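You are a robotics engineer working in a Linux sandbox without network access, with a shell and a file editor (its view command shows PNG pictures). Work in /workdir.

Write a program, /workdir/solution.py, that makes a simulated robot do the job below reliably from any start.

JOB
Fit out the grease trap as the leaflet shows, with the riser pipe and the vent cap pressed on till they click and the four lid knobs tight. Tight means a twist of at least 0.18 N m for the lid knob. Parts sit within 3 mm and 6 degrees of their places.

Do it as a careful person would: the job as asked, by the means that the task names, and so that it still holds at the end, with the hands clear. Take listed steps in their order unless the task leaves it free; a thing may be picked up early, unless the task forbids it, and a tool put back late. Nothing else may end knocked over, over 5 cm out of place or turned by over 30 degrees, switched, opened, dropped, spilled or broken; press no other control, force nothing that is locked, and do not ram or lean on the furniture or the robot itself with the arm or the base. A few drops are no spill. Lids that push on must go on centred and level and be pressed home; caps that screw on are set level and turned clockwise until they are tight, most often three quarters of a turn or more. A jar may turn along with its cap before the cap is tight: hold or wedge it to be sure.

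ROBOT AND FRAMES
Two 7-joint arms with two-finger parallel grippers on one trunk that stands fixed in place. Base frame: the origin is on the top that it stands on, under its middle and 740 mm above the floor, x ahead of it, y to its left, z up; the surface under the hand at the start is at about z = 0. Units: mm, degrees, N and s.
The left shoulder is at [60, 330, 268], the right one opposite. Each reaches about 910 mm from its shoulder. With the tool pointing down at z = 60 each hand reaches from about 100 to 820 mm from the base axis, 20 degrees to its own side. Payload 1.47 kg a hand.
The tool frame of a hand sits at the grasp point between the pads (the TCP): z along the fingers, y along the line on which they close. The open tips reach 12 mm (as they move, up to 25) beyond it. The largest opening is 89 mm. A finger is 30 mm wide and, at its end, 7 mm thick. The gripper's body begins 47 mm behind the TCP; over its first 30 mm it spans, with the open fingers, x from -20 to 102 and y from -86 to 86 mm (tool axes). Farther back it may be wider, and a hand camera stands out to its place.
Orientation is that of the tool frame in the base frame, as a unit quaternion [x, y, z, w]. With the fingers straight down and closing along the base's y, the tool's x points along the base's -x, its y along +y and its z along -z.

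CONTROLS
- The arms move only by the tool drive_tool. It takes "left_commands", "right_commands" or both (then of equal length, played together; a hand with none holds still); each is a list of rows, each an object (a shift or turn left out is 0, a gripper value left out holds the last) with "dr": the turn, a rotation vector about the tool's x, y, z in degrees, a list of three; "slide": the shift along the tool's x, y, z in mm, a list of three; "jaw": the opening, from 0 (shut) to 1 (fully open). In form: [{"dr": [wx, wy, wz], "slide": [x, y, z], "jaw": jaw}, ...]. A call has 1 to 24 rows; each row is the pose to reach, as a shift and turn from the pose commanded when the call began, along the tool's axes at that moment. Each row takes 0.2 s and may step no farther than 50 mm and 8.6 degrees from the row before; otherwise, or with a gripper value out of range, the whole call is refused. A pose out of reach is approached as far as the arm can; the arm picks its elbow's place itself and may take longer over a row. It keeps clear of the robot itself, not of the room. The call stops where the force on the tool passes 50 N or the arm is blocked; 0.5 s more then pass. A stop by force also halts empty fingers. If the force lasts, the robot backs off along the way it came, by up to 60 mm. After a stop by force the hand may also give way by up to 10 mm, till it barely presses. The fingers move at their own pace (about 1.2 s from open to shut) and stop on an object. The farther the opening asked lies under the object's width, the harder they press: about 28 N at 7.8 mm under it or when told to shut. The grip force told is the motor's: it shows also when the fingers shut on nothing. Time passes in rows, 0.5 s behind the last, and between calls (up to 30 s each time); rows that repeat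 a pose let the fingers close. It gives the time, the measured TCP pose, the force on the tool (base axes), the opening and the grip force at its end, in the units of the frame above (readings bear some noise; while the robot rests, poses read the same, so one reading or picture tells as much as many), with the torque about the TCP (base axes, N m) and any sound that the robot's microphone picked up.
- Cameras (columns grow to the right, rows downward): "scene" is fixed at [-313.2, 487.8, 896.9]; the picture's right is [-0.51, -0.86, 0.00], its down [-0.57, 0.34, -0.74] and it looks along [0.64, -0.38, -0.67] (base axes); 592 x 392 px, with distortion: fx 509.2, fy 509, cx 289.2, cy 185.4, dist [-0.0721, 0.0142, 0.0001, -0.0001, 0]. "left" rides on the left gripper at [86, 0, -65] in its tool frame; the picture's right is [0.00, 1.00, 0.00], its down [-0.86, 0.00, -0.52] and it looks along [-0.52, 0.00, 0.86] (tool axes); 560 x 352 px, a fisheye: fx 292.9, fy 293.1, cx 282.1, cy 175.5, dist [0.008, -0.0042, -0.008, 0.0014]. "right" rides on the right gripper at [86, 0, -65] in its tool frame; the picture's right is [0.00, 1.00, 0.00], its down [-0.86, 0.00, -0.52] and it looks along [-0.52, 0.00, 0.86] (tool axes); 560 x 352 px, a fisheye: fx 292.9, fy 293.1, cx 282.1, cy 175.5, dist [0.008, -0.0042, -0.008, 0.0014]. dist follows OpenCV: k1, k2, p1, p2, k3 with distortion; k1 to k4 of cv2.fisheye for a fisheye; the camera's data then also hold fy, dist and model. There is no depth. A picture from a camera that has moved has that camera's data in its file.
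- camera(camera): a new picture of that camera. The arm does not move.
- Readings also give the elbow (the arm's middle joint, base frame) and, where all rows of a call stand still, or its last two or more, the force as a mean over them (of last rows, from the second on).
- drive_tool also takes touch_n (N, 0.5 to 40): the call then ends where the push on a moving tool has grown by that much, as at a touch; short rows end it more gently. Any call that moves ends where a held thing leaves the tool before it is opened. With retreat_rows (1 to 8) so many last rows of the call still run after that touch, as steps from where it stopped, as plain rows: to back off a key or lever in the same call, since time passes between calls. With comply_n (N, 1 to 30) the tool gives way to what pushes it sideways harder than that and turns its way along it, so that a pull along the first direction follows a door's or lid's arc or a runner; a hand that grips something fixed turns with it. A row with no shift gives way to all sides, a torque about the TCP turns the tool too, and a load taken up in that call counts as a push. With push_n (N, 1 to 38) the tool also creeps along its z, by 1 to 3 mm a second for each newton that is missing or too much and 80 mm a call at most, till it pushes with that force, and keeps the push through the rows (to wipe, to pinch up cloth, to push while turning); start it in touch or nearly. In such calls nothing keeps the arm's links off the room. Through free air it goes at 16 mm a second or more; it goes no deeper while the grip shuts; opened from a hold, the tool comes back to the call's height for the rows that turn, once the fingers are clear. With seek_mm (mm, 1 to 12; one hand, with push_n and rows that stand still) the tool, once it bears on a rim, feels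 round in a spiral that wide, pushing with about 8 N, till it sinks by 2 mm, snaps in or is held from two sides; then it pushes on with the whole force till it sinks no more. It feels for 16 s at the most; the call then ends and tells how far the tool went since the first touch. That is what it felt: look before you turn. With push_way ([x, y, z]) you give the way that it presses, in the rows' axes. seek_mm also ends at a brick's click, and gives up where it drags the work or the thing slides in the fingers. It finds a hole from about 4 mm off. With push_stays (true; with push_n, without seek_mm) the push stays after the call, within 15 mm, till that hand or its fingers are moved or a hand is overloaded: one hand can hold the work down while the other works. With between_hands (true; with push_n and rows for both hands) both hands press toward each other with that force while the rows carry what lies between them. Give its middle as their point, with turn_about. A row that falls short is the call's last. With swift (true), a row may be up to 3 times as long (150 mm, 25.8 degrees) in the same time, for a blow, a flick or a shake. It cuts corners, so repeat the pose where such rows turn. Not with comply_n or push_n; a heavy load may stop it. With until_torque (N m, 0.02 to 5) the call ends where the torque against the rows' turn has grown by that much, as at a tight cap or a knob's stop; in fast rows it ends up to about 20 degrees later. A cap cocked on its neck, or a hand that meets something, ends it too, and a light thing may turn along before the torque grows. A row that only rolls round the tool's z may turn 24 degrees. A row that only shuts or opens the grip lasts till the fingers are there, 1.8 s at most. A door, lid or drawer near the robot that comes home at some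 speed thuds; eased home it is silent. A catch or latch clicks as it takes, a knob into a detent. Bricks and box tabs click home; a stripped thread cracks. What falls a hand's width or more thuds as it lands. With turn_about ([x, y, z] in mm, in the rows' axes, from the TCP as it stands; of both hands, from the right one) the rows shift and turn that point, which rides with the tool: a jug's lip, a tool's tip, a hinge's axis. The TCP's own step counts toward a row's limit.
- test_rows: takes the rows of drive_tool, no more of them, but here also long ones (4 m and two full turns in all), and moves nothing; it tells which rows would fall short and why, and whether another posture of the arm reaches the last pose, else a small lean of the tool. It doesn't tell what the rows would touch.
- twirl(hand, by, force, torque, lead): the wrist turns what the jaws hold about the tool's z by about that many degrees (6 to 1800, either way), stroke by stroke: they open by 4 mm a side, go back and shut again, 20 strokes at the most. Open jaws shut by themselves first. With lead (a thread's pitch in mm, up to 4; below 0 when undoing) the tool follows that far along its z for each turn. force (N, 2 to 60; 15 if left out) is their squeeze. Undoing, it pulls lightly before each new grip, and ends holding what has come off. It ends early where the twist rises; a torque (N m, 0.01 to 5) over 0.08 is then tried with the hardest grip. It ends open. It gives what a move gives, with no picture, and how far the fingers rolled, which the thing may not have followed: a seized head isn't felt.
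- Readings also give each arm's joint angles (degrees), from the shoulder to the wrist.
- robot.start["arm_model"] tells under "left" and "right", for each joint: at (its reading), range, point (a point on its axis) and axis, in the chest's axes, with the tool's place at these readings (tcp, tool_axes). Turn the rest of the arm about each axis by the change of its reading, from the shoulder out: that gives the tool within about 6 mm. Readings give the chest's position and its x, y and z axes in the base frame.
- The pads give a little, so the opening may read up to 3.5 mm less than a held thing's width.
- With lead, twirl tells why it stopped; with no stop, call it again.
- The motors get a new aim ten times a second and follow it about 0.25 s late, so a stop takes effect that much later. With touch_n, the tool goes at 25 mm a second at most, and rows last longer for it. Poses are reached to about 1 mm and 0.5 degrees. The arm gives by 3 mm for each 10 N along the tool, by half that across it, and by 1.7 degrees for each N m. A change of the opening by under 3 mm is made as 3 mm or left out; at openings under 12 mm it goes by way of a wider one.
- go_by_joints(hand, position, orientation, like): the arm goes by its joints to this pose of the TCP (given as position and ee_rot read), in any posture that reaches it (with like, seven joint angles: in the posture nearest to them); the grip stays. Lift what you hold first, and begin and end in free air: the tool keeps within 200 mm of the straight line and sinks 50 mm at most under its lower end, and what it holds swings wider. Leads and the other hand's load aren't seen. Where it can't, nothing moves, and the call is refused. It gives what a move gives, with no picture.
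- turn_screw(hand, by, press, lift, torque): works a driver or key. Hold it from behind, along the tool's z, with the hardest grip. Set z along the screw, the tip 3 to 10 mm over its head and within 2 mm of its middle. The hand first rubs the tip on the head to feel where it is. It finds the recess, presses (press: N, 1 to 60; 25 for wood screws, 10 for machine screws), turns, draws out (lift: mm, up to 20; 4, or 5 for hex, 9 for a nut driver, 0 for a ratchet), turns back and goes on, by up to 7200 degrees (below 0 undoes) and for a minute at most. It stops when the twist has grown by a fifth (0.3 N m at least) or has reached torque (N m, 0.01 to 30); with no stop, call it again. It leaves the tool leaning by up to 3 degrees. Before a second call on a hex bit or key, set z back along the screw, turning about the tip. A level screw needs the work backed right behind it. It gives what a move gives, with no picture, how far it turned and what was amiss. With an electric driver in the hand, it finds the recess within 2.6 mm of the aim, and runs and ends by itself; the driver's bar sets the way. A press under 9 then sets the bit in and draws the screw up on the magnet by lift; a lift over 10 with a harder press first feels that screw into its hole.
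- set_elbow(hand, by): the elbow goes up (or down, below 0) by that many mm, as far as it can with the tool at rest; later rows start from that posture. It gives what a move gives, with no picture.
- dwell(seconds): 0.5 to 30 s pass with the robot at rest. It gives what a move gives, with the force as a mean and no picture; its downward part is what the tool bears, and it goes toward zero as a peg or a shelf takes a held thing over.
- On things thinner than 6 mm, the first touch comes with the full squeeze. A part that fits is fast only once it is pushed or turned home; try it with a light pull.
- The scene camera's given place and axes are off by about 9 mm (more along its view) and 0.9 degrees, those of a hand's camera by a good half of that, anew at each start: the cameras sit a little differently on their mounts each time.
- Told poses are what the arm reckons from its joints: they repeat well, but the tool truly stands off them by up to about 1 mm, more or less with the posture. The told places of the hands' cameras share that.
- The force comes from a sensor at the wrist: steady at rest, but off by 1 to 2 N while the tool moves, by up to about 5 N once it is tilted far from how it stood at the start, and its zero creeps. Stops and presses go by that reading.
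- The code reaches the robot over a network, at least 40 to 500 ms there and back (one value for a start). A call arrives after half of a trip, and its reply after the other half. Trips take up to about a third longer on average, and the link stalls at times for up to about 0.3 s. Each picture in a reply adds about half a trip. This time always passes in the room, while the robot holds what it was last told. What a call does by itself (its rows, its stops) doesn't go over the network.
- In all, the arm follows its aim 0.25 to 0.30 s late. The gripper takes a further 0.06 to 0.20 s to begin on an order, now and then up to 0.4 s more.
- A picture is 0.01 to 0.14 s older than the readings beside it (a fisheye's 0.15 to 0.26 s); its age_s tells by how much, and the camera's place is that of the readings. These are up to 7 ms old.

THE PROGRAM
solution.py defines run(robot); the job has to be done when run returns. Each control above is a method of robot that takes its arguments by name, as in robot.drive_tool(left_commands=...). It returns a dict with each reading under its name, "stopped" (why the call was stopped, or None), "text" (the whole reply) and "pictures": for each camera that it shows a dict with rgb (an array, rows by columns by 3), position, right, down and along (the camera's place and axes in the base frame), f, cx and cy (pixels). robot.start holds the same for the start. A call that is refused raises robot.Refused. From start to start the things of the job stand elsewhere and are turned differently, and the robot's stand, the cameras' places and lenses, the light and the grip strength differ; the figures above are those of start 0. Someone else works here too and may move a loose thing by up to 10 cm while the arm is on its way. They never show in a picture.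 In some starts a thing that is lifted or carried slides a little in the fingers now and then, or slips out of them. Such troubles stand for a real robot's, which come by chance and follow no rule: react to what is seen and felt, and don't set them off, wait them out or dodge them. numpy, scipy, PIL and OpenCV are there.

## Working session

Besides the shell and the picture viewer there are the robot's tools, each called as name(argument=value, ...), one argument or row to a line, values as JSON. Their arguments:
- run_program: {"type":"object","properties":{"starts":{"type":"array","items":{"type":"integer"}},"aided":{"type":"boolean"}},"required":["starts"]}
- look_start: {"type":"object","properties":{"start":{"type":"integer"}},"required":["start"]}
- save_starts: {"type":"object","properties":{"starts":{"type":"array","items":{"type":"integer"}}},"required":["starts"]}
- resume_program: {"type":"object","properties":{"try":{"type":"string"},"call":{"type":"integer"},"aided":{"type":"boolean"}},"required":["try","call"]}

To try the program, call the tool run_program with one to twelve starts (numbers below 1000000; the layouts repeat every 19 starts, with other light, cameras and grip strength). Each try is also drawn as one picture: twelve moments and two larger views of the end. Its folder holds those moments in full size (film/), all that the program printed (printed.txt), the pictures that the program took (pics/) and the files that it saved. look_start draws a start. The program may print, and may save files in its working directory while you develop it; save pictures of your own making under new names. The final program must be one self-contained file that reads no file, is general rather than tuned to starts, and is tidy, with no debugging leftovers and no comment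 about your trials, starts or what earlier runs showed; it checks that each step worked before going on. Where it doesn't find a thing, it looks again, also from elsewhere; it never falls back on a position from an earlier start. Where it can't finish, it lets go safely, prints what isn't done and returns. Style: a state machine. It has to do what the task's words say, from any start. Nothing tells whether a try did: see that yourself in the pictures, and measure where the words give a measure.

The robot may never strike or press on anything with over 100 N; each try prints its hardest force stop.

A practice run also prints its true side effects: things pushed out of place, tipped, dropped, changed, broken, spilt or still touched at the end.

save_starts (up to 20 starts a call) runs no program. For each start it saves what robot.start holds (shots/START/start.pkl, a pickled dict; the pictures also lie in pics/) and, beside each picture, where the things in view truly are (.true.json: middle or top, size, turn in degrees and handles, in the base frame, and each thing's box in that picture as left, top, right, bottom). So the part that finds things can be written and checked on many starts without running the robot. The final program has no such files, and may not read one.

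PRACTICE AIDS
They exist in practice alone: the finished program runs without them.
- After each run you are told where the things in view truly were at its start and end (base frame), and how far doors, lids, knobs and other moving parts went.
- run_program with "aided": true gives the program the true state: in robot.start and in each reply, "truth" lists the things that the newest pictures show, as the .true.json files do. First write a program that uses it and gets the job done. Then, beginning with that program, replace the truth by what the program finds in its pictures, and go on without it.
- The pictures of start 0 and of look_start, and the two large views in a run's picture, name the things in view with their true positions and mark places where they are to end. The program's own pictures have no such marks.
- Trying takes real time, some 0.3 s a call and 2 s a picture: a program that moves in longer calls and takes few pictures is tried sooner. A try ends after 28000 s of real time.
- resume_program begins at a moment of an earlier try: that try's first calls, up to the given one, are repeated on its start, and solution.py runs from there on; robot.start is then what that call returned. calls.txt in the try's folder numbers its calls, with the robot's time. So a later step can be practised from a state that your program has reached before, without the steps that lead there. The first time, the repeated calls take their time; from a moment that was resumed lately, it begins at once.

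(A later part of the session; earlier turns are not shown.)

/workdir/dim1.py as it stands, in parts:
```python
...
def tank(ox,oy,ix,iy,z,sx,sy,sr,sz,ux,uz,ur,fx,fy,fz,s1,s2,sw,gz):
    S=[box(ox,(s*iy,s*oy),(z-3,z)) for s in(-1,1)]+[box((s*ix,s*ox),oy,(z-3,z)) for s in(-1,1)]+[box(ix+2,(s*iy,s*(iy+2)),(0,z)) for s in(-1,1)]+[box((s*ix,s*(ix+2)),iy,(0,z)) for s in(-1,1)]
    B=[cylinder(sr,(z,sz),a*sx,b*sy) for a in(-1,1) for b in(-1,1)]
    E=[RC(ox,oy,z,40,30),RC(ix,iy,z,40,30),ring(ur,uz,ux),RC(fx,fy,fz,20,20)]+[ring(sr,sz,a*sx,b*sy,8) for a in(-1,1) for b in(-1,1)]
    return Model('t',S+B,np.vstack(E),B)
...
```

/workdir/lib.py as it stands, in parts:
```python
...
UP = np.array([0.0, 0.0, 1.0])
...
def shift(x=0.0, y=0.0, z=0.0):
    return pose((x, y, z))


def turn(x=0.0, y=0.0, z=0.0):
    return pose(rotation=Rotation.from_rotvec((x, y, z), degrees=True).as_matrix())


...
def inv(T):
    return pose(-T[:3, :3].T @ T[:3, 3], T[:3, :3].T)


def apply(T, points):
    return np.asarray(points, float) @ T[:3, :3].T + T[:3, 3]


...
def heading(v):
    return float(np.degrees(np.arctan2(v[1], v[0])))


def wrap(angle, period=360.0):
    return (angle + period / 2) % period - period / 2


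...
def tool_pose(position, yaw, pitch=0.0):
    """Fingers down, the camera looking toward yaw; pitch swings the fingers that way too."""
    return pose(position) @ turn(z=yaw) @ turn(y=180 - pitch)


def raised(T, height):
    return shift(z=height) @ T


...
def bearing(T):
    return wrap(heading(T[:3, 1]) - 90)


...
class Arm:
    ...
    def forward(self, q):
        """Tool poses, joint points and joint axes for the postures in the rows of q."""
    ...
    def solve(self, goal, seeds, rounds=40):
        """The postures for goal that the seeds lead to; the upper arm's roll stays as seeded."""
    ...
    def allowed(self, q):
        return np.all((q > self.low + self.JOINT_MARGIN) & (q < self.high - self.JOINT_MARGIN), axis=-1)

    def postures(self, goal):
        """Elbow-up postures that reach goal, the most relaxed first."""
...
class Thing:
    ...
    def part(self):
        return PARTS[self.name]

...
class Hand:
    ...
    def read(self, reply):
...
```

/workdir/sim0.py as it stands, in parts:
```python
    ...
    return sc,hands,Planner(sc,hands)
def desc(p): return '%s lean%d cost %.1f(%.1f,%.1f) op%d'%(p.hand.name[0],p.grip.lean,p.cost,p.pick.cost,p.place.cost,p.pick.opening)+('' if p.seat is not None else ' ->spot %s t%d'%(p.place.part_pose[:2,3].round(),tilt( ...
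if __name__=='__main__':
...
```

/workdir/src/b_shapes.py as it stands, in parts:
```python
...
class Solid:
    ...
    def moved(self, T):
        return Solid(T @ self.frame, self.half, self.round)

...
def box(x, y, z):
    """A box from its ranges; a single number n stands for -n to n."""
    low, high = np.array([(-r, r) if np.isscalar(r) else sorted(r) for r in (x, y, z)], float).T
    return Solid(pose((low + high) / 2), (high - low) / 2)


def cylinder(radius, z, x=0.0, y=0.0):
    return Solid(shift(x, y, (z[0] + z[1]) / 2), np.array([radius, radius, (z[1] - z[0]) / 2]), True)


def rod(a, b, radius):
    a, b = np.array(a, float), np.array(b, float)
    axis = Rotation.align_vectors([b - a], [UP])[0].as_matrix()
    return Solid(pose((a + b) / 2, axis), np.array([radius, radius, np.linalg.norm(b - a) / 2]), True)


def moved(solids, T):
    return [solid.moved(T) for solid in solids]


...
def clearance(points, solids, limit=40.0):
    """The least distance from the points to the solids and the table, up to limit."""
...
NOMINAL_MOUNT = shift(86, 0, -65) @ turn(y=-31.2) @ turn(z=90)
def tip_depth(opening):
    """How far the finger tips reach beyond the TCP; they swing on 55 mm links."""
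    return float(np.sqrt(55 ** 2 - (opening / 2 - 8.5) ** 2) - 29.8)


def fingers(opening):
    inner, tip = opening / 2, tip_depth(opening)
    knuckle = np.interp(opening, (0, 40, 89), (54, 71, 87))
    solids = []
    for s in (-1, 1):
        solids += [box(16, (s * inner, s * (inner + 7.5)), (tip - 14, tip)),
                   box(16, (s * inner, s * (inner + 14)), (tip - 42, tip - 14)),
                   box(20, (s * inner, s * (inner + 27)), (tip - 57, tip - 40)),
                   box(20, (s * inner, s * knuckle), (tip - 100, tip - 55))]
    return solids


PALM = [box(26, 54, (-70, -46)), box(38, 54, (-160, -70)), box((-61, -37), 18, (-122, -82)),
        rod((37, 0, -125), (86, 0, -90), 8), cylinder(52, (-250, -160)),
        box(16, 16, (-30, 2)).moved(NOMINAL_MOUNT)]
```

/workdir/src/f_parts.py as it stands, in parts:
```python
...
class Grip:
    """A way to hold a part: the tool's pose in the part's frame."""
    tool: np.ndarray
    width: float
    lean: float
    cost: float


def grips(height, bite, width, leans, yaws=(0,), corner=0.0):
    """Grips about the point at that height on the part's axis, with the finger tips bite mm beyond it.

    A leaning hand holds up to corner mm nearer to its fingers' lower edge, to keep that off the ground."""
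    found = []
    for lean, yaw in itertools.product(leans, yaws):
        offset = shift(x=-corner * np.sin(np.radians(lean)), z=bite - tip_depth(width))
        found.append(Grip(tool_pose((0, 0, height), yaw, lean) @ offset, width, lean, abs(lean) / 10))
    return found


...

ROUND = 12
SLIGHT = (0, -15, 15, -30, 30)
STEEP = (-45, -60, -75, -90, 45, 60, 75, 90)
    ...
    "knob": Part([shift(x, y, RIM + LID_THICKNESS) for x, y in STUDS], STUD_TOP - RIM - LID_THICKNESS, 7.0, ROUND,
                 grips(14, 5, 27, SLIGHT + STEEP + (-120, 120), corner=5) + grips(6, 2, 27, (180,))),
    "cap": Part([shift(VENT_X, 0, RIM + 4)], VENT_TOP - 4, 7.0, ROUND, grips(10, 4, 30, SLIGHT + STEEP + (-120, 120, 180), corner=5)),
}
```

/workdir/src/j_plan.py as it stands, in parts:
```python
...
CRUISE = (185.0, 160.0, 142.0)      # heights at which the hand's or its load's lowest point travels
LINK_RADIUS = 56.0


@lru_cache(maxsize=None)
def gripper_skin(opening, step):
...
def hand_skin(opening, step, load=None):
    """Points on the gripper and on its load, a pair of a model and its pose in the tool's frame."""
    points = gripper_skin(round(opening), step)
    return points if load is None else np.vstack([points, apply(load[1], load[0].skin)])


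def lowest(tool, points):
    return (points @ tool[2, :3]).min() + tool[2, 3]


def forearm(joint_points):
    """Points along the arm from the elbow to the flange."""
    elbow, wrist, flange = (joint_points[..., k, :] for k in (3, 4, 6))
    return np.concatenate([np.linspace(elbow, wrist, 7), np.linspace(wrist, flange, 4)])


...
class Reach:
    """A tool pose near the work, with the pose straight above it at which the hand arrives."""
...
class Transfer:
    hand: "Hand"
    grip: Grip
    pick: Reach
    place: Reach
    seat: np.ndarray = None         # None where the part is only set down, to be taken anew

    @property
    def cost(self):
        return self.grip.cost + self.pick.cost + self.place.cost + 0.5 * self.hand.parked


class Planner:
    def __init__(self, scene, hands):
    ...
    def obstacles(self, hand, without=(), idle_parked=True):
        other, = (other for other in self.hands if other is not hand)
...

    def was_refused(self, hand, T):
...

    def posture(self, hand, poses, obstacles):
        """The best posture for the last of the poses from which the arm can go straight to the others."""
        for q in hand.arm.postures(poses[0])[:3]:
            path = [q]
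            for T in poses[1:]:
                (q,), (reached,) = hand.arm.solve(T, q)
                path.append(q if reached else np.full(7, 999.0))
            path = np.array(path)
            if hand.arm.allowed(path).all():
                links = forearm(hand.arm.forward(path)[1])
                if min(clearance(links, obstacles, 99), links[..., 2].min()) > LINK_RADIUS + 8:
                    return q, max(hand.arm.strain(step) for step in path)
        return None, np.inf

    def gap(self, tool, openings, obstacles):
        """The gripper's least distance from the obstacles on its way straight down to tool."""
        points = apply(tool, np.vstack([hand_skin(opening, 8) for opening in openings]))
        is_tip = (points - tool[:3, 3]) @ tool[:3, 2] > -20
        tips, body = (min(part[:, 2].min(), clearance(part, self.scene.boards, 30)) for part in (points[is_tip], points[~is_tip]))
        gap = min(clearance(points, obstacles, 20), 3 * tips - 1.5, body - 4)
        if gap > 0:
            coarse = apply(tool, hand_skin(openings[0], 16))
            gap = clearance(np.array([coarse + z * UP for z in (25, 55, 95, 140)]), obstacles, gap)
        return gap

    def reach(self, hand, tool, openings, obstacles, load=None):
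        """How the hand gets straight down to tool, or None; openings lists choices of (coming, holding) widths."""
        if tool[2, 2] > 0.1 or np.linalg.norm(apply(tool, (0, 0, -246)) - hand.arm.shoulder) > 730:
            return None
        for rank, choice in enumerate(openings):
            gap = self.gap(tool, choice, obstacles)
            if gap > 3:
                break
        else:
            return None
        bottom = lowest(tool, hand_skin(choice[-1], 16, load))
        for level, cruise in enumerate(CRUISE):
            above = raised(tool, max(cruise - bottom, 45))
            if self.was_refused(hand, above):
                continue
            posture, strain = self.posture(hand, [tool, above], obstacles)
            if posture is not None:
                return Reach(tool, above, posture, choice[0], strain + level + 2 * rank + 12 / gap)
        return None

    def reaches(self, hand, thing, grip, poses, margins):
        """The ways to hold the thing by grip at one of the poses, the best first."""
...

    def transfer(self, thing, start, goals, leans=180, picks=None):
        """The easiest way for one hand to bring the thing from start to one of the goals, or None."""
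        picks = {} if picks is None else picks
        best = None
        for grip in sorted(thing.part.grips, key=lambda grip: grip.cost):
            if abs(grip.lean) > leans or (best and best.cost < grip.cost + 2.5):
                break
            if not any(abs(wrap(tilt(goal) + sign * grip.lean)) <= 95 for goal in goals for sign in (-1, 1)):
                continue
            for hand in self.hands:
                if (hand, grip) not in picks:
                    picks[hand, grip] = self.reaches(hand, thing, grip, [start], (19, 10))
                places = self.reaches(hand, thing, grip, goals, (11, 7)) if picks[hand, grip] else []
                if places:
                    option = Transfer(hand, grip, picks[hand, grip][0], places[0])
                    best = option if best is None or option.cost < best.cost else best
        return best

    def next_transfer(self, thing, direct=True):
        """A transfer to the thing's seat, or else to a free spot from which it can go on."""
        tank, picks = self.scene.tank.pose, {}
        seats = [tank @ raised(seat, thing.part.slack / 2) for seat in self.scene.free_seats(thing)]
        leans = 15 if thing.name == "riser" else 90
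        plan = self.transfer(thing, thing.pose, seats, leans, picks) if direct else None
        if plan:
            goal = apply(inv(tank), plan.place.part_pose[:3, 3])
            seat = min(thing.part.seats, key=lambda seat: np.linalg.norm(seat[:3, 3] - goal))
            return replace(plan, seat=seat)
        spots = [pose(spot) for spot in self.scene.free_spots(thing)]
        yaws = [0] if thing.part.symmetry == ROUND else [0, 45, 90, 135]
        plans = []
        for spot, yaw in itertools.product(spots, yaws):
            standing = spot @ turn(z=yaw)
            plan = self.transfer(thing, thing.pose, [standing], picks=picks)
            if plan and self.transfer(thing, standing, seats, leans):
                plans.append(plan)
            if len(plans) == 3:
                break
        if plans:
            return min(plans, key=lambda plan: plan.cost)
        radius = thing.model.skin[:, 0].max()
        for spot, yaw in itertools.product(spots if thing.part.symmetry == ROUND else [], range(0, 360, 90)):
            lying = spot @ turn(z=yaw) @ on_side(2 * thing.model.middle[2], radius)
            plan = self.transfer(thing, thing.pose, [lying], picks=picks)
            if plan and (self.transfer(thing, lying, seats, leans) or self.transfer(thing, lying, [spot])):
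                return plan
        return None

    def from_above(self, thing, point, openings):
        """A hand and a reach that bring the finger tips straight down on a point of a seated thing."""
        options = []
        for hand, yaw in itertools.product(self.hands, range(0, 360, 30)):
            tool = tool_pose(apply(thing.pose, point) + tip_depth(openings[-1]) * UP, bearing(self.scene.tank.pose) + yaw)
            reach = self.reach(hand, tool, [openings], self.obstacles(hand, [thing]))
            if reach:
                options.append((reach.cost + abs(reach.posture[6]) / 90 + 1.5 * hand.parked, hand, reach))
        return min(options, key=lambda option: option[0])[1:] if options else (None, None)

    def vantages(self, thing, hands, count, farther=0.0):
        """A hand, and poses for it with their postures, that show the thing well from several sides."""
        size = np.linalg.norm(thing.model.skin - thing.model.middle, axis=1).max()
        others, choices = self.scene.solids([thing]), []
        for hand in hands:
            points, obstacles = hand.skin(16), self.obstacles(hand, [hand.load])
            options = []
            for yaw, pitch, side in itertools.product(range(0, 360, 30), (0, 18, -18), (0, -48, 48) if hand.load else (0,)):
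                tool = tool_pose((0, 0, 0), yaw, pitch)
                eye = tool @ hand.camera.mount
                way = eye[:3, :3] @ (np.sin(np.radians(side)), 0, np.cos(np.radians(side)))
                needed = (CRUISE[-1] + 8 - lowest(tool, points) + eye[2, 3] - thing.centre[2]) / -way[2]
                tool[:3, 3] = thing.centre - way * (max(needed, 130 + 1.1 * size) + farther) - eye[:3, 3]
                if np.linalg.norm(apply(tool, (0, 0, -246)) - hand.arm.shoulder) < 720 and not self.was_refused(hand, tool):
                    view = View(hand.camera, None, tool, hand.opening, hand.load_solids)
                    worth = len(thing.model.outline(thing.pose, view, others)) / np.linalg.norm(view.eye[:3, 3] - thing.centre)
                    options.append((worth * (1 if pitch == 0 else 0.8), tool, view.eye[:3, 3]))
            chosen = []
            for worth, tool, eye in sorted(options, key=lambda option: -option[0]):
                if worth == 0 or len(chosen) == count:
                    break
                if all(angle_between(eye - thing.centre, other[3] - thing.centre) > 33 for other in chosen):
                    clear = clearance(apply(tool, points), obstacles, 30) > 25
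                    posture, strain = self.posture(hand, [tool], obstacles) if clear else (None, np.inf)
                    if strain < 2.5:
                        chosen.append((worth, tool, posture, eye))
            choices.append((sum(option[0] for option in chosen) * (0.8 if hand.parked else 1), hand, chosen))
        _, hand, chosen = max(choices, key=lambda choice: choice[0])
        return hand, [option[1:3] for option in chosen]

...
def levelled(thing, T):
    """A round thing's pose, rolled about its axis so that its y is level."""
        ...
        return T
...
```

View /workdir/v.png

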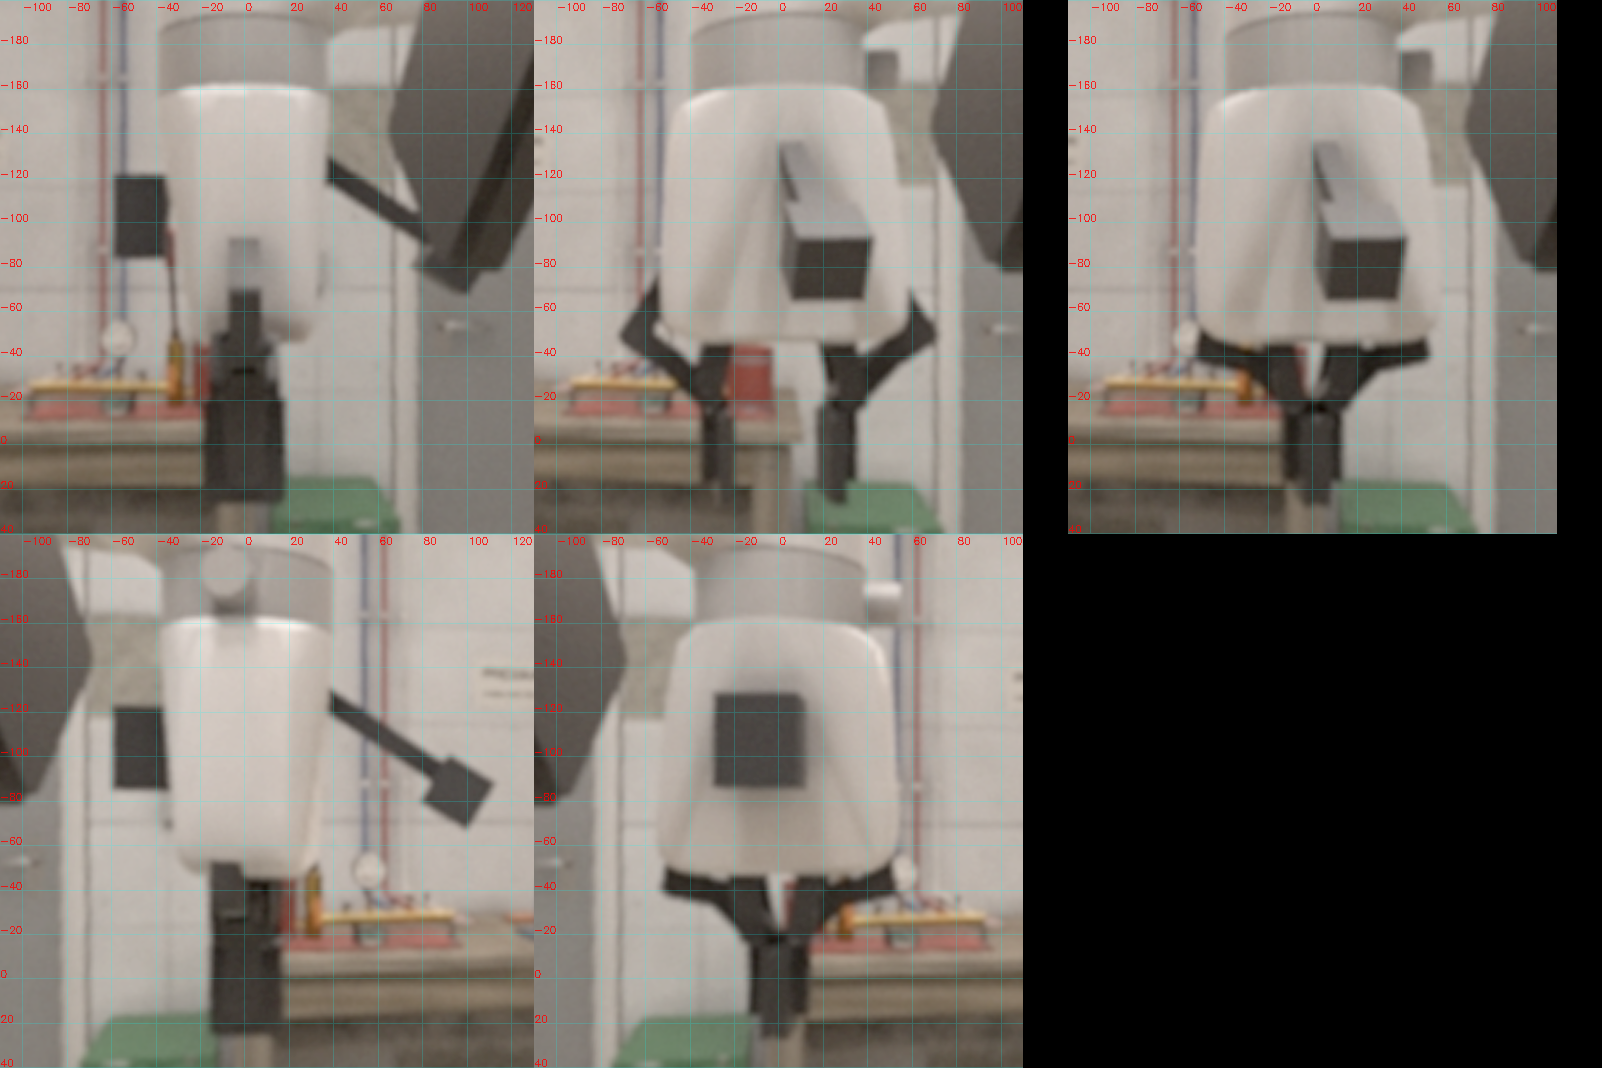

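```bash
cd /workdir && python3 - <<'E'
p='src/b_shapes.py'; s=open(p).read()
s=s.replace('''                   box(20, (s * inner, s * (inner + 27)), (tip - 57, tip - 40)),
                   box(20, (s * inner, s * knuckle), (tip - 100, tip - 55))]''','''                   box(14, (s * inner, s * (inner + 25)), (tip - 75, tip - 42)),
                   box(11, (s * inner, s * (inner + 37)), (tip - 75, tip - 51)),
                   box(9, (s * inner, s * knuckle), (tip - 100, tip - 59))]''')
s=s.replace('''PALM = [box(26, 54, (-70, -46)), box(38, 54, (-160, -70)), box((-61, -37), 18, (-122, -82)),
        rod((37, 0, -125), (86, 0, -90), 8), cylinder(52, (-250, -160)),
        box(16, 16, (-30, 2)).moved(NOMINAL_MOUNT)]''','''PALM = [box(24, 54, (-160, -46)), box(31, 42, (-100, -52)), box(38, 42, (-160, -100)), box((-62, -31), 19, (-122, -82)),
        rod((37, 0, -125), (86, 0, -92), 7), cylinder(53, (-250, -160)), box(15, 16, (-28, 2)).moved(NOMINAL_MOUNT)]''')
open(p,'w').write(s)
p='src/f_parts.py'; s=open(p).read()
s=s.replace('''def grips(height, bite, width, leans, yaws=(0,), corner=0.0):''','''def grips(height, bite, width, leans, yaws=(0,), corner=0.0, aside=(0,)):''')
s=s.replace('''    for lean, yaw in itertools.product(leans, yaws):
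        offset = shift(x=-corner * np.sin(np.radians(lean)), z=bite - tip_depth(width))
        found.append(Grip(tool_pose((0, 0, height), yaw, lean) @ offset, width, lean, abs(lean) / 10))
''','''    for lean, yaw, x in itertools.product(leans, yaws, aside):
        offset = shift(x=x - corner * np.sin(np.radians(lean)), z=bite - tip_depth(width))
        found.append(Grip(tool_pose((0, 0, height), yaw, lean) @ offset, width, lean, abs(lean) / 10 + abs(x) / 4))
''')
s=s.replace("ROUND = 12","ROUND = 24")
s=s.replace("grips(14, 5, 27, SLIGHT + STEEP + (-120, 120), corner=5) + grips(6, 2, 27, (180,))),","grips(14, 5, 27, SLIGHT + STEEP + (-120, 120), corner=5) + grips(6, 2, 27, (180,))\n                 + grips(14, 4, 27, SLIGHT[:3], aside=(-7, 7))),")
open(p,'w').write(s)
p='src/j_plan.py'; s=open(p).read()
a=s.index("    def reach(self"); b=s.index("    def transfer(self")
s=s[:a]+'''    def best_reach(self, hand, tools, openings, obstacles, load=None):
        """The easiest of the tool poses to come straight down to, or None.

        openings lists the choices, the best first, as pairs of the opening on the way and the one that holds."""
        options = []
        for tool in tools:
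            wrist = apply(tool, (0, 0, -246)) - hand.arm.shoulder
            if tool[2, 2] > 0.1 or abs(tool[2, 1]) > 0.13 or np.linalg.norm(wrist) > 730:
                continue
            for rank, choice in enumerate(openings):
                gap = self.gap(tool, choice, obstacles)
                if gap > LEAST_GAP:
                    twisted = abs(wrap(bearing(tool) - heading(wrist)))
                    options.append((2 * rank + 14 / gap, twisted / 200, tool, choice))
                    break
        found = []
        for cost, twisted, tool, choice in sorted(options, key=lambda option: option[0] + option[1]):
            if len(found) > 5 or any(reach.cost < cost + twisted + 0.3 for reach in found):
                break
            bottom = lowest(tool, hand_skin(choice[1], 16, load))
            heights = [raised(tool, max(cruise - bottom, 45)) for cruise in CRUISE]
            for low in hand.arm.postures(tool)[:3]:
                for level, above in enumerate(heights):
                    posture, strain = self.posture(hand, low, [above], obstacles)
                    if strain < MOST_STRAIN and not self.was_refused(hand, above):
                        found.append(Reach(tool, above, posture, choice[0], cost + twisted + strain + level))
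                        break
        return min(found, key=lambda reach: reach.cost, default=None)

    def hold(self, hand, thing, grip, poses, margins):
        """The best reach that holds the thing by grip at one of the poses, or None."""
        count = thing.part.symmetry
        tools = [levelled(thing, T) @ turn(z=360 * k / count) @ grip.tool for T in poses for k in range(count)]
        return self.best_reach(hand, tools, [(grip.width + margin, grip.width) for margin in margins],
                               self.obstacles(hand, [thing]), (thing.model, inv(grip.tool)))

'''+s[b:]
a=s.index("    def posture(self"); b=s.index("    def gap(self")
s=s[:a]+'''    def posture(self, hand, q, poses, obstacles):
        """The posture in which the arm ends when it goes from q through the poses, and the strain on the way."""
        path = [q]
        for T in poses:
            (q,), (reached,) = hand.arm.solve(T, q)
            if not reached or not hand.arm.allowed(q):
                return None, np.inf
            path.append(q)
        links = forearm(hand.arm.forward(np.array(path))[1])
        if min(clearance(links, obstacles, 99), links[..., 2].min()) < LINK_RADIUS + 8:
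            return None, np.inf
        return q, max(hand.arm.strain(step) for step in path)

'''+s[b:]
s=s.replace('''self.reaches(hand, thing, grip, [start], (19, 10))
                places = self.reaches(hand, thing, grip, goals, (11, 7)) if picks[hand, grip] else []
                if places:
                    option = Transfer(hand, grip, picks[hand, grip][0], places[0])''','''self.hold(hand, thing, grip, [start], (19, 9))
                place = picks[hand, grip] and self.hold(hand, thing, grip, goals, (11, 7))
                if place:
                    option = Transfer(hand, grip, picks[hand, grip], place)''')
s=s.replace("    cost: float\n    part_pose: np.ndarray = None\n","    cost: float\n")
s=s.replace('''    @property
    def cost(self):''','''    @property
    def goal(self):
        return self.place.tool @ inv(self.grip.tool)

    @property
    def cost(self):''')
s=s.replace("plan.place.part_pose[:3, 3]","plan.goal[:3, 3]")
s=s.replace("LINK_RADIUS = 56.0\n","LINK_RADIUS = 56.0\nLEAST_GAP = 2.5\nMOST_STRAIN = 5.0\n")
a=s.index("        options = []\n        for hand, yaw in"); b=s.index("    def vantages(self")
s=s[:a]+'''        tip = apply(thing.pose, point) + tip_depth(openings[1]) * UP
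        tools = [tool_pose(tip, bearing(self.scene.tank.pose) + yaw) for yaw in range(0, 360, 15)]
        options = [(hand, self.best_reach(hand, tools, [openings], self.obstacles(hand, [thing]))) for hand in self.hands]
        return min((option for option in options if option[1]), default=(None, None),
                   key=lambda option: option[1].cost + 1.5 * option[0].parked)

'''+s[b:]
s=s.replace('''                    clear = clearance(apply(tool, points), obstacles, 30) > 25
                    posture, strain = self.posture(hand, [tool], obstacles) if clear else (None, np.inf)
                    if strain < 2.5:
                        chosen.append((worth, tool, posture, eye))
''','''                    if clearance(apply(tool, points), obstacles, 30) > 25:
                        chosen += [(worth, tool, q, eye) for q in hand.arm.postures(tool)[:1]
                                   if self.posture(hand, q, [], obstacles)[1] < 2.5]
''')
open(p,'w').write(s)
s=open('sim0.py').read().replace("p.place.part_pose","p.goal"); open('sim0.py','w').write(s)
E
(timeout 550 python3 sim0.py 0 1 2 3 4 5 6 7 8 9 > s1.txt 2>&1 &  sleep 1; timeout 550 python3 sim0.py 10 11 12 13 14 15 16 17 18 > s2.txt 2>&1; wait); cat s1.txt s2.txt | grep -v "lean0 cost [123]\|screw ('., np.float64([012]\|route 2" | cut -c1-110
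```

```text
START 0 0 []
   outlet baffle vant l 2 0.3s l lean0 cost 7.1(1.5,5.5) op31 0.5s
   lid vant r 2 0.2s r lean0 cost 5.2(3.7,0.9) op30 0.1s
   knob vant l 2 0.1s l lean0 cost 6.1(1.9,3.7) op46 5.0s
      screw ('l', np.float64(2.2))
   knob vant l 2 0.2s l lean-15 cost 8.8(3.4,2.2) op46 6.9s
      screw ('l', np.float64(2.3))
   knob vant l 2 0.2s r lean15 cost 6.2(1.4,2.9) op46 6.7s
      screw ('r', np.float64(2.5))
   knob vant r 2 0.2s r lean-15 cost 8.6(4.5,2.6) op46 7.8s
      screw ('r', np.float64(3.4))
   cap vant r 2 0.2s r lean0 cost 5.9(1.6,4.3) op49 2.1s
START 0 1 []
START 1 0 []
   riser vant l 2 0.1s l lean45 cost 10.7(3.6,2.2) op56 ->spot [148. 492.] t0 3.9s
   riser vant l 2 0.2s l lean-15 cost 6.0(2.8,1.8) op56 0.7s
   inlet baffle vant l 2 0.2s l lean0 cost 4.2(1.5,2.7) op31 0.1s
   outlet baffle vant l 2 0.2s l lean0 cost 7.6(1.6,6.0) op31 0.2s
   basket vant l 2 0.3s l lean0 cost 5.2(1.5,3.7) op31 0.1s
   knob vant l 2 0.1s l lean15 cost 8.5(4.2,2.8) op46 5.5s
      screw ('l', np.float64(2.5))
   knob vant l 2 0.1s l lean0 cost 5.8(1.9,3.9) op46 3.6s
      screw ('l', np.float64(3.2))
   knob vant l 2 0.1s l lean15 cost 7.0(2.8,2.7) op46 3.3s
      screw ('l', np.float64(2.0))
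   knob vant l 2 0.1s l lean0 cost 6.1(2.0,4.1) op46 2.1s
      screw ('l', np.float64(4.1))
   cap vant l 2 0.1s l lean0 cost 5.5(1.2,4.3) op49 0.7s
START 1 1 []
   riser vant l 2 0.1s l lean45 cost 11.1(4.0,2.2) op56 ->spot [148. 492.] t0 4.3s
   riser vant l 2 0.2s l lean-15 cost 6.0(2.8,1.8) op56 0.7s
START 2 0 []
   riser vant l 2 0.3s l lean90 cost 17.5(3.5,3.5) op71 ->spot [ 102. -144.] t89 4.2s
   riser vant l 2 0.3s l lean45 cost 9.4(2.7,2.2) op56 ->spot [  76. -144.] t0 4.4s
   outlet baffle vant l 2 0.3s l lean0 cost 6.5(0.9,5.6) op31 0.4s
   knob vant r 2 0.2s r lean0 cost 4.9(1.5,3.5) op46 4.6s
      screw ('r', np.float64(2.1))
   knob vant r 2 0.2s r lean0 cost 5.5(1.9,3.6) op46 3.9s
      screw ('r', np.float64(3.6))
   knob vant r 2 0.2s r lean15 cost 6.4(1.3,3.6) op46 7.1s
      screw ('r', np.float64(3.1))
   knob vant r 2 0.2s l lean-30 cost 10.4(3.9,2.9) op46 5.6s
      screw ('l', np.float64(1.6))
   cap vant l 2 0.2s l lean0 cost 6.0(1.6,4.4) op49 2.2s
START 2 1 []
   riser vant l 2 0.2s l lean90 cost 17.7(3.7,3.5) op71 ->spot [ 102. -144.] t89 4.2s
   riser vant l 2 0.3s l lean45 cost 9.4(2.7,2.2) op56 ->spot [  76. -144.] t0 4.3s
START 3 0 []
   riser vant l 2 0.2s l lean-60 cost 10.0(2.0,1.4) op56 ->spot [604. 252.] t0 3.6s
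   outlet baffle vant l 2 0.3s l lean0 cost 6.8(1.2,5.6) op31 0.4s
   basket vant l 2 0.3s r lean0 cost 4.1(1.9,1.6) op31 0.2s
   knob vant l 2 0.2s l lean-15 cost 8.0(2.3,3.7) op46 9.7s
      screw ('l', np.float64(2.5))
   knob vant l 2 0.2s r lean0 cost 6.0(2.0,3.5) op46 7.7s
      screw ('r', np.float64(2.2))
   knob vant r 2 0.2s r lean0 cost 4.7(1.0,3.7) op46 3.3s
      screw ('r', np.float64(2.4))
   knob vant r 2 0.2s l lean15 cost 6.5(2.4,2.1) op46 5.4s
      screw ('l', np.float64(2.1))
   cap vant l 2 0.2s l lean0 cost 5.7(1.4,4.4) op49 2.3s
START 3 1 []
   riser vant l 2 0.2s l lean90 cost 13.9(2.2,1.2) op71 ->spot [578. 252.] t89 1.9s
   riser vant l 2 0.2s l lean-60 cost 12.9(5.5,1.4) op56 ->spot [604. 252.] t0 2.9s
START 4 0 []
   riser vant l 2 0.2s NO PLAN !!!!! 0.8s
   lid vant r 2 0.2s r lean0 cost 5.0(2.5,2.0) op30 0.1s
   knob vant r 2 0.2s r lean15 cost 6.9(1.9,3.6) op46 7.7s
      screw ('r', np.float64(3.6))
   knob vant r 2 0.2s l lean-15 cost 10.4(4.6,2.1) op46 7.4s
      screw ('l', np.float64(2.5))
   knob vant l 2 0.2s r lean0 cost 4.0(1.4,2.1) op46 1.9s
      screw ('r', np.float64(2.1))
      screw ('l', np.float64(1.6))
   cap vant l 2 0.2s l lean0 cost 7.2(2.9,4.4) op49 2.5s
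START 4 1 []
   riser vant l 2 0.2s NO PLAN !!!!! 0.9s
START 5 0 []
   riser vant r 2 0.3s r lean90 cost 16.4(2.5,3.4) op71 ->spot [  2. 156.] t89 8.3s
   riser vant r 2 0.3s r lean45 cost 9.2(2.6,2.0) op56 ->spot [520. 324.] t0 6.0s
   riser vant l 2 0.1s l lean0 cost 4.7(2.0,2.2) op56 0.6s
   outlet baffle vant l 2 0.3s l lean0 cost 6.5(0.9,5.6) op31 0.3s
   lid vant r 2 0.2s r lean0 cost 5.1(2.3,2.3) op30 0.1s
   knob vant r 2 0.2s r lean0 cost 5.2(1.8,3.5) op46 3.9s
      screw ('r', np.float64(2.1))
   knob vant r 2 0.2s r lean0 cost 5.1(1.5,3.6) op46 3.1s
      screw ('r', np.float64(3.6))
   knob vant r 2 0.2s l lean0 cost 5.9(2.9,2.5) op46 5.8s
      screw ('l', np.float64(2.5))
   knob vant l 2 0.2s l lean-15 cost 7.4(3.5,2.3) op46 6.0s
      screw ('l', np.float64(1.6))
   cap vant l 2 0.2s l lean0 cost 7.1(2.8,4.4) op49 2.4s
START 5 1 []
   riser vant r 2 0.3s r lean-60 cost 11.9(3.6,1.8) op56 ->spot [ 28. 156.] t0 7.5s
      route None 1.5s
   riser vant r 2 0.3s r lean-15 cost 5.9(1.2,3.2) op56 1.3s
START 6 0 []
   riser vant l 2 0.1s l lean45 cost 11.9(4.0,2.9) op56 ->spot [172. 564.] t0 4.6s
   riser vant l 2 0.1s l lean-15 cost 5.5(2.1,1.9) op56 0.8s
   outlet baffle vant l 2 0.2s l lean0 cost 8.6(1.1,7.4) op31 0.2s
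   basket vant l 2 0.2s l lean0 cost 4.6(1.7,2.9) op31 0.1s
   knob vant l 2 0.1s l lean15 cost 7.0(1.8,3.8) op46 5.2s
      screw ('l', np.float64(2.5))
   knob vant l 2 0.1s l lean15 cost 7.2(1.9,3.8) op46 4.5s
      screw ('l', np.float64(2.6))
   knob vant l 2 0.1s l lean0 cost 5.3(1.1,4.2) op46 1.3s
      screw ('l', np.float64(4.2))
   knob vant l 2 0.1s l lean0 cost 6.1(1.9,4.2) op46 2.1s
      screw ('r', np.float64(2.1))
   cap vant l 2 0.1s l lean0 cost 6.6(1.7,4.9) op49 1.2s
START 6 1 []
   riser vant l 2 0.2s l lean-120 cost 18.5(3.0,3.0) op56 ->spot [146. 564.] t89 2.4s
   riser vant l 2 0.1s l lean45 cost 10.5(3.3,2.8) op56 ->spot [100. 540.] t0 4.1s
   riser vant l 2 0.1s l lean15 cost 7.4(3.8,2.1) op56 0.6s
START 7 0 []
   riser vant l 2 0.3s l lean-60 cost 10.3(2.3,1.5) op56 ->spot [604. 204.] t0 8.2s
   riser vant l 2 0.2s l lean15 cost 4.4(1.1,1.8) op56 1.5s
   outlet baffle vant l 2 0.3s l lean0 cost 7.7(1.2,6.5) op31 0.4s
   lid vant r 2 0.2s r lean0 cost 4.7(3.0,1.3) op30 0.1s
   knob vant r 2 0.2s r lean0 cost 4.5(1.1,3.4) op46 3.3s
      screw ('r', np.float64(2.1))
   knob vant r 2 0.2s l lean0 cost 5.0(2.0,2.6) op46 3.7s
      screw ('l', np.float64(2.0))
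   knob vant l 2 0.2s l lean0 cost 4.0(1.8,2.2) op46 1.7s
      screw ('l', np.float64(2.2))
   knob vant l 2 0.2s l lean-30 cost 10.3(4.2,3.1) op46 5.3s
      screw ('r', np.float64(2.1))
   cap vant l 2 0.2s l lean0 cost 7.3(1.3,5.9) op49 2.5s
START 7 1 []
   riser vant l 2 0.3s l lean-120 cost 22.2(5.7,3.9) op46 ->spot [578. 204.] t89 2.1s
   riser vant l 2 0.2s l lean-60 cost 14.5(7.0,1.5) op56 ->spot [604. 276.] t0 7.6s
   riser vant l 2 0.2s l lean15 cost 4.6(1.3,1.8) op56 0.7s
START 8 0 []
   riser vant l 2 0.2s l lean90 cost 20.1(7.8,1.8) op61 ->spot [ 124. -158.] t89 3.6s
   riser vant l 2 0.3s r lean-60 cost 11.9(2.9,2.5) op56 ->spot [ 124. -132.] t0 5.9s
   outlet baffle vant l 2 0.3s l lean0 cost 7.0(1.4,5.6) op31 0.4s
   knob vant l 2 0.1s l lean0 cost 6.0(1.7,3.8) op46 6.4s
      screw ('l', np.float64(2.1))
   knob vant l 2 0.2s r lean0 cost 5.0(1.0,3.5) op46 2.8s
      screw ('r', np.float64(2.2))
   knob vant r 2 0.2s r lean0 cost 5.2(1.5,3.8) op46 2.5s
      screw ('r', np.float64(3.4))
   knob vant r 2 0.2s l lean0 cost 6.3(3.3,2.5) op46 6.0s
      screw ('l', np.float64(2.5))
   cap vant l 2 0.2s l lean0 cost 5.9(1.5,4.4) op49 2.2s
START 8 1 []
   riser vant l 2 0.2s r lean45 cost 10.4(3.2,2.2) op56 ->spot [604. 252.] t0 5.6s
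START 9 0 []
   riser vant l 2 0.2s l lean45 cost 11.2(4.0,2.3) op56 ->spot [ 124. -132.] t0 6.1s
   outlet baffle vant l 2 0.3s l lean0 cost 6.8(1.2,5.6) op31 0.5s
   lid vant r 2 0.2s r lean0 cost 4.2(2.4,1.3) op30 0.1s
   knob vant r 2 0.2s r lean0 cost 4.8(1.3,3.5) op46 4.6s
      screw ('r', np.float64(2.2))
   knob vant r 2 0.2s r lean-15 cost 6.7(1.5,3.7) op46 7.9s
      screw ('l', np.float64(2.1))
   knob vant l 2 0.2s l lean0 cost 5.9(1.9,3.5) op46 5.7s
      screw ('l', np.float64(2.5))
   knob vant l 2 0.2s r lean0 cost 5.2(1.3,3.4) op46 2.6s
      screw ('r', np.float64(2.4))
   cap vant r 2 0.2s l lean0 cost 7.5(2.7,4.4) op49 2.6s
START 9 1 []
   riser vant l 2 0.2s r lean75 cost 10.9(1.5,1.4) op56 ->spot [ 26. 156.] t89 7.3s
   riser vant r 2 0.3s r lean45 cost 9.5(2.6,2.4) op56 ->spot [ 52. 156.] t0 6.8s
   riser vant r 2 0.3s r lean0 cost 4.3(1.9,2.3) op56 1.6s
START 10 0 []
   riser vant l 2 0.3s r lean90 cost 15.8(1.9,3.4) op71 ->spot [ 14. 156.] t89 2.1s
   riser vant r 2 0.3s r lean45 cost 9.4(2.6,2.3) op56 ->spot [ 40. 156.] t0 5.0s
   outlet baffle vant l 2 0.2s l lean0 cost 7.1(1.5,5.5) op31 0.5s
   knob vant l 2 0.2s NO PLAN !!!!! 0.5s
   knob vant l 2 0.1s l lean0 cost 5.2(1.0,3.7) op46 2.2s
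      screw ('l', np.float64(2.2))
   knob vant l 2 0.2s r lean0 cost 5.8(1.3,4.0) op46 9.1s
      screw ('r', np.float64(2.6))
   knob vant r 2 0.2s r lean0 cost 4.6(1.0,3.6) op46 3.1s
      screw ('r', np.float64(2.5))
   cap vant r 2 0.2s r lean0 cost 5.9(1.6,4.3) op49 2.1s
START 10 1 []
   riser vant l 2 0.3s r lean45 cost 10.6(3.3,2.3) op56 ->spot [ 40. 156.] t0 2.9s
START 11 0 []
   riser vant l 2 0.2s l lean90 cost 17.3(5.7,1.1) op71 ->spot [ 124. -158.] t89 4.0s
   riser vant l 2 0.3s r lean-60 cost 11.9(2.9,2.5) op56 ->spot [ 124. -132.] t0 8.2s
   riser vant r 2 0.3s l lean15 cost 5.0(1.3,1.8) op56 1.4s
   outlet baffle vant l 2 0.3s l lean0 cost 7.4(0.9,6.5) op31 0.4s
   knob vant r 2 0.2s r lean15 cost 10.3(5.1,3.6) op46 12.5s
      screw ('r', np.float64(2.1))
   knob vant l 2 0.2s l lean0 cost 5.1(1.1,3.6) op46 2.4s
      screw ('l', np.float64(2.2))
   knob vant r 2 0.2s r lean0 cost 5.6(1.7,3.4) op46 4.5s
      screw ('r', np.float64(2.1))
   knob vant r 2 0.2s r lean-15 cost 6.7(1.5,3.7) op46 5.5s
      screw ('l', np.float64(2.0))
   cap vant r 2 0.2s r lean0 cost 7.0(2.1,5.0) op49 2.6s
START 11 1 []
   riser vant l 2 0.2s l lean-75 cost 13.2(1.6,3.6) op56 ->spot [ 124. -158.] t89 10.6s
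      route None 1.1s
   riser vant l 2 0.2s r lean-60 cost 11.9(2.9,2.5) op56 ->spot [ 124. -132.] t0 8.3s
   riser vant r 2 0.3s l lean15 cost 5.0(1.3,1.8) op56 1.5s
START 12 0 []
   riser vant l 2 0.2s r lean90 cost 21.7(7.8,3.4) op61 ->spot [ 74. 156.] t89 2.0s
   riser vant r 2 0.3s r lean45 cost 9.4(2.6,2.3) op56 ->spot [ 28. 156.] t0 4.1s
   outlet baffle vant l 2 0.2s l lean0 cost 7.6(1.5,6.1) op31 0.5s
   lid vant r 2 0.2s r lean0 cost 4.7(3.3,0.9) op30 0.1s
   knob vant r 2 0.2s r lean0 cost 4.7(0.9,3.7) op46 4.6s
      screw ('r', np.float64(3.6))
   knob vant r 2 0.2s r lean0 cost 4.8(1.2,3.6) op46 4.2s
      screw ('r', np.float64(2.2))
   knob vant r 2 0.2s l lean0 cost 5.9(1.9,3.5) op46 7.5s
      screw ('l', np.float64(2.5))
      screw ('l', np.float64(2.5))
   cap vant l 2 0.2s r lean0 cost 6.5(1.7,4.3) op49 2.0s
START 12 1 []
   riser vant r 2 0.2s r lean90 cost 12.4(1.8,1.1) op56 ->spot [ 74. 156.] t89 9.4s
   riser vant r 2 0.3s r lean45 cost 9.4(2.6,2.3) op56 ->spot [ 28. 156.] t0 4.2s
START 13 0 []
   riser vant l 2 0.1s l lean-60 cost 10.0(2.0,1.5) op56 ->spot [604. 480.] t0 4.1s
   riser vant l 2 0.1s l lean15 cost 5.1(1.1,2.6) op56 0.8s
   outlet baffle vant l 2 0.2s l lean0 cost 8.8(1.5,7.2) op31 0.2s
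   knob vant l 2 0.1s l lean-15 cost 8.3(3.3,1.8) op46 4.6s
      screw ('l', np.float64(2.3))
   knob vant l 2 0.2s r lean30 cost 12.0(4.4,4.1) op46 4.7s
      screw ('r', np.float64(2.2))
   knob vant l 2 0.1s l lean0 cost 6.3(3.1,2.6) op46 3.2s
      screw ('l', np.float64(2.6))
   knob vant l 2 0.2s r lean15 cost 6.6(2.5,2.1) op46 7.3s
      screw ('r', np.float64(2.1))
   cap vant l 2 0.1s l lean-15 cost 11.2(4.6,4.6) op49 3.0s
START 13 1 []
   riser vant l 2 0.1s l lean75 cost 10.7(1.5,1.2) op56 ->spot [604. 526.] t89 5.6s
   riser vant l 2 0.1s l lean-60 cost 9.3(1.8,1.5) op56 ->spot [604. 480.] t0 3.1s
   riser vant l 2 0.1s l lean15 cost 5.1(1.1,2.6) op56 0.8s
START 14 0 []
   riser vant l 2 0.3s r lean90 cost 14.2(3.5,1.2) op56 ->spot [138. 144.] t89 7.5s
   riser vant r 2 0.2s r lean45 cost 9.5(2.7,2.3) op56 ->spot [112. 144.] t0 4.0s
   outlet baffle vant l 2 0.2s l lean0 cost 7.1(1.6,5.5) op31 0.4s
   lid vant l 2 0.2s r lean15 cost 5.8(2.3,1.5) op30 0.1s
   knob vant l 2 0.1s l lean0 cost 5.6(1.7,3.3) op46 2.7s
      screw ('l', np.float64(2.2))
   knob vant l 2 0.2s r lean-15 cost 7.4(1.9,1.7) op46 10.0s
      screw ('r', np.float64(2.1))
   knob vant l 2 0.1s l lean-15 cost 7.9(3.0,2.9) op46 4.6s
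      screw ('l', np.float64(2.2))
   knob vant l 2 0.2s l lean-15 cost 6.9(3.0,2.4) op46 3.8s
      screw ('l', np.float64(2.3))
   cap vant l 2 0.2s r lean0 cost 6.4(1.5,4.4) op49 1.9s
START 14 1 []
   riser vant l 2 0.2s l lean-60 cost 12.0(4.0,1.5) op56 ->spot [604. 408.] t0 4.1s
START 15 0 []
   riser vant l 2 0.2s NO PLAN !!!!! 0.8s
   lid vant r 2 0.2s r lean0 cost 4.0(2.5,1.0) op30 0.0s
   knob vant l 2 0.2s r lean15 cost 7.8(2.7,3.6) op46 9.3s
      screw ('r', np.float64(3.4))
   knob vant r 2 0.2s r lean0 cost 5.2(1.7,3.5) op46 3.7s
      screw ('r', np.float64(2.2))
   knob vant r 2 0.3s r lean-15 cost 6.7(1.8,3.4) op46 6.3s
      screw ('l', np.float64(2.1))
   knob vant r 2 0.2s r lean-15 cost 6.3(2.4,2.4) op46 7.7s
      screw ('r', np.float64(2.3))
   cap vant r 2 0.2s l lean0 cost 7.5(2.7,4.4) op49 2.7s
START 15 1 []
   riser vant l 2 0.2s NO PLAN !!!!! 1.0s
START 16 0 []
   riser vant r 2 0.3s r lean-90 cost 13.9(2.4,2.1) op56 ->spot [206. 324.] t89 5.6s
   riser vant r 2 0.3s l lean-60 cost 10.5(2.2,1.8) op56 ->spot [544. 252.] t0 5.6s
   riser vant l 2 0.2s l lean0 cost 4.0(1.8,2.2) op56 1.4s
   outlet baffle vant l 2 0.3s l lean0 cost 6.5(0.9,5.6) op31 0.3s
   lid vant r 2 0.2s r lean-15 cost 4.3(1.2,1.1) op30 0.1s
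   knob vant r 2 0.2s r lean15 cost 6.7(1.6,3.6) op46 10.2s
      screw ('r', np.float64(3.6))
   knob vant r 2 0.2s l lean-30 cost 10.5(3.9,3.1) op46 7.1s
      screw ('l', np.float64(2.5))
   knob vant l 2 0.2s l lean15 cost 6.7(3.0,2.3) op46 6.5s
      screw ('r', np.float64(2.1))
   knob vant l 2 0.2s l lean0 cost 4.1(2.5,1.6) op46 1.6s
      screw ('l', np.float64(1.6))
   cap vant l 2 0.2s l lean0 cost 5.7(1.3,4.4) op49 2.1s
START 16 1 []
   riser vant r 2 0.3s r lean90 cost 14.0(1.4,2.0) op71 ->spot [206. 324.] t89 7.0s
   riser vant r 2 0.2s l lean-60 cost 10.5(2.2,1.8) op56 ->spot [544. 252.] t0 5.7s
   riser vant l 2 0.2s l lean0 cost 4.0(1.8,2.2) op56 1.4s
START 17 0 []
   riser vant l 2 0.1s l lean-60 cost 16.4(8.5,1.5) op56 ->spot [604. 228.] t0 3.3s
   outlet baffle vant l 2 0.2s l lean0 cost 7.0(1.5,5.5) op31 0.5s
   knob vant r 2 0.2s r lean0 cost 5.2(1.1,4.1) op46 4.6s
      screw ('r', np.float64(2.3))
   knob vant r 2 0.2s r lean15 cost 6.4(1.5,3.4) op46 11.3s
      screw ('r', np.float64(2.3))
   knob vant r 2 0.2s r lean0 cost 5.3(1.1,4.2) op46 3.1s
      route None 1.2s
      screw ('r', np.float64(2.5))
   knob vant r 2 0.2s r lean0 cost 5.2(1.0,4.2) op46 2.3s
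      screw ('l', np.float64(2.3))
   cap vant r 2 0.2s r lean0 cost 6.4(1.7,4.7) op49 2.0s
START 17 1 []
   riser vant l 2 0.1s l lean-60 cost 9.9(2.0,1.5) op56 ->spot [604. 228.] t0 2.4s
START 18 0 []
   riser vant l 2 0.2s r lean-60 cost 10.4(2.0,1.8) op56 ->spot [ 76. 144.] t0 7.9s
   outlet baffle vant l 2 0.3s l lean0 cost 6.8(1.2,5.6) op31 0.5s
   knob vant r 2 0.2s r lean0 cost 6.4(2.9,3.5) op46 9.7s
      screw ('r', np.float64(2.2))
   knob vant r 2 0.2s r lean0 cost 5.0(1.2,3.8) op46 3.8s
      screw ('r', np.float64(3.4))
   knob vant l 2 0.1s l lean0 cost 5.7(1.8,3.4) op46 2.5s
      screw ('l', np.float64(2.1))
   knob vant l 2 0.2s r lean0 cost 4.3(1.5,2.3) op46 1.8s
      screw ('r', np.float64(2.3))
   cap vant r 2 0.2s l lean0 cost 6.4(1.6,4.4) op49 2.2s
START 18 1 []
   riser vant l 2 0.2s r lean90 cost 12.4(1.7,1.1) op56 ->spot [ 50. 144.] t89 4.1s
   riser vant r 2 0.3s r lean45 cost 9.4(2.6,2.2) op56 ->spot [ 76. 144.] t0 5.5s
```

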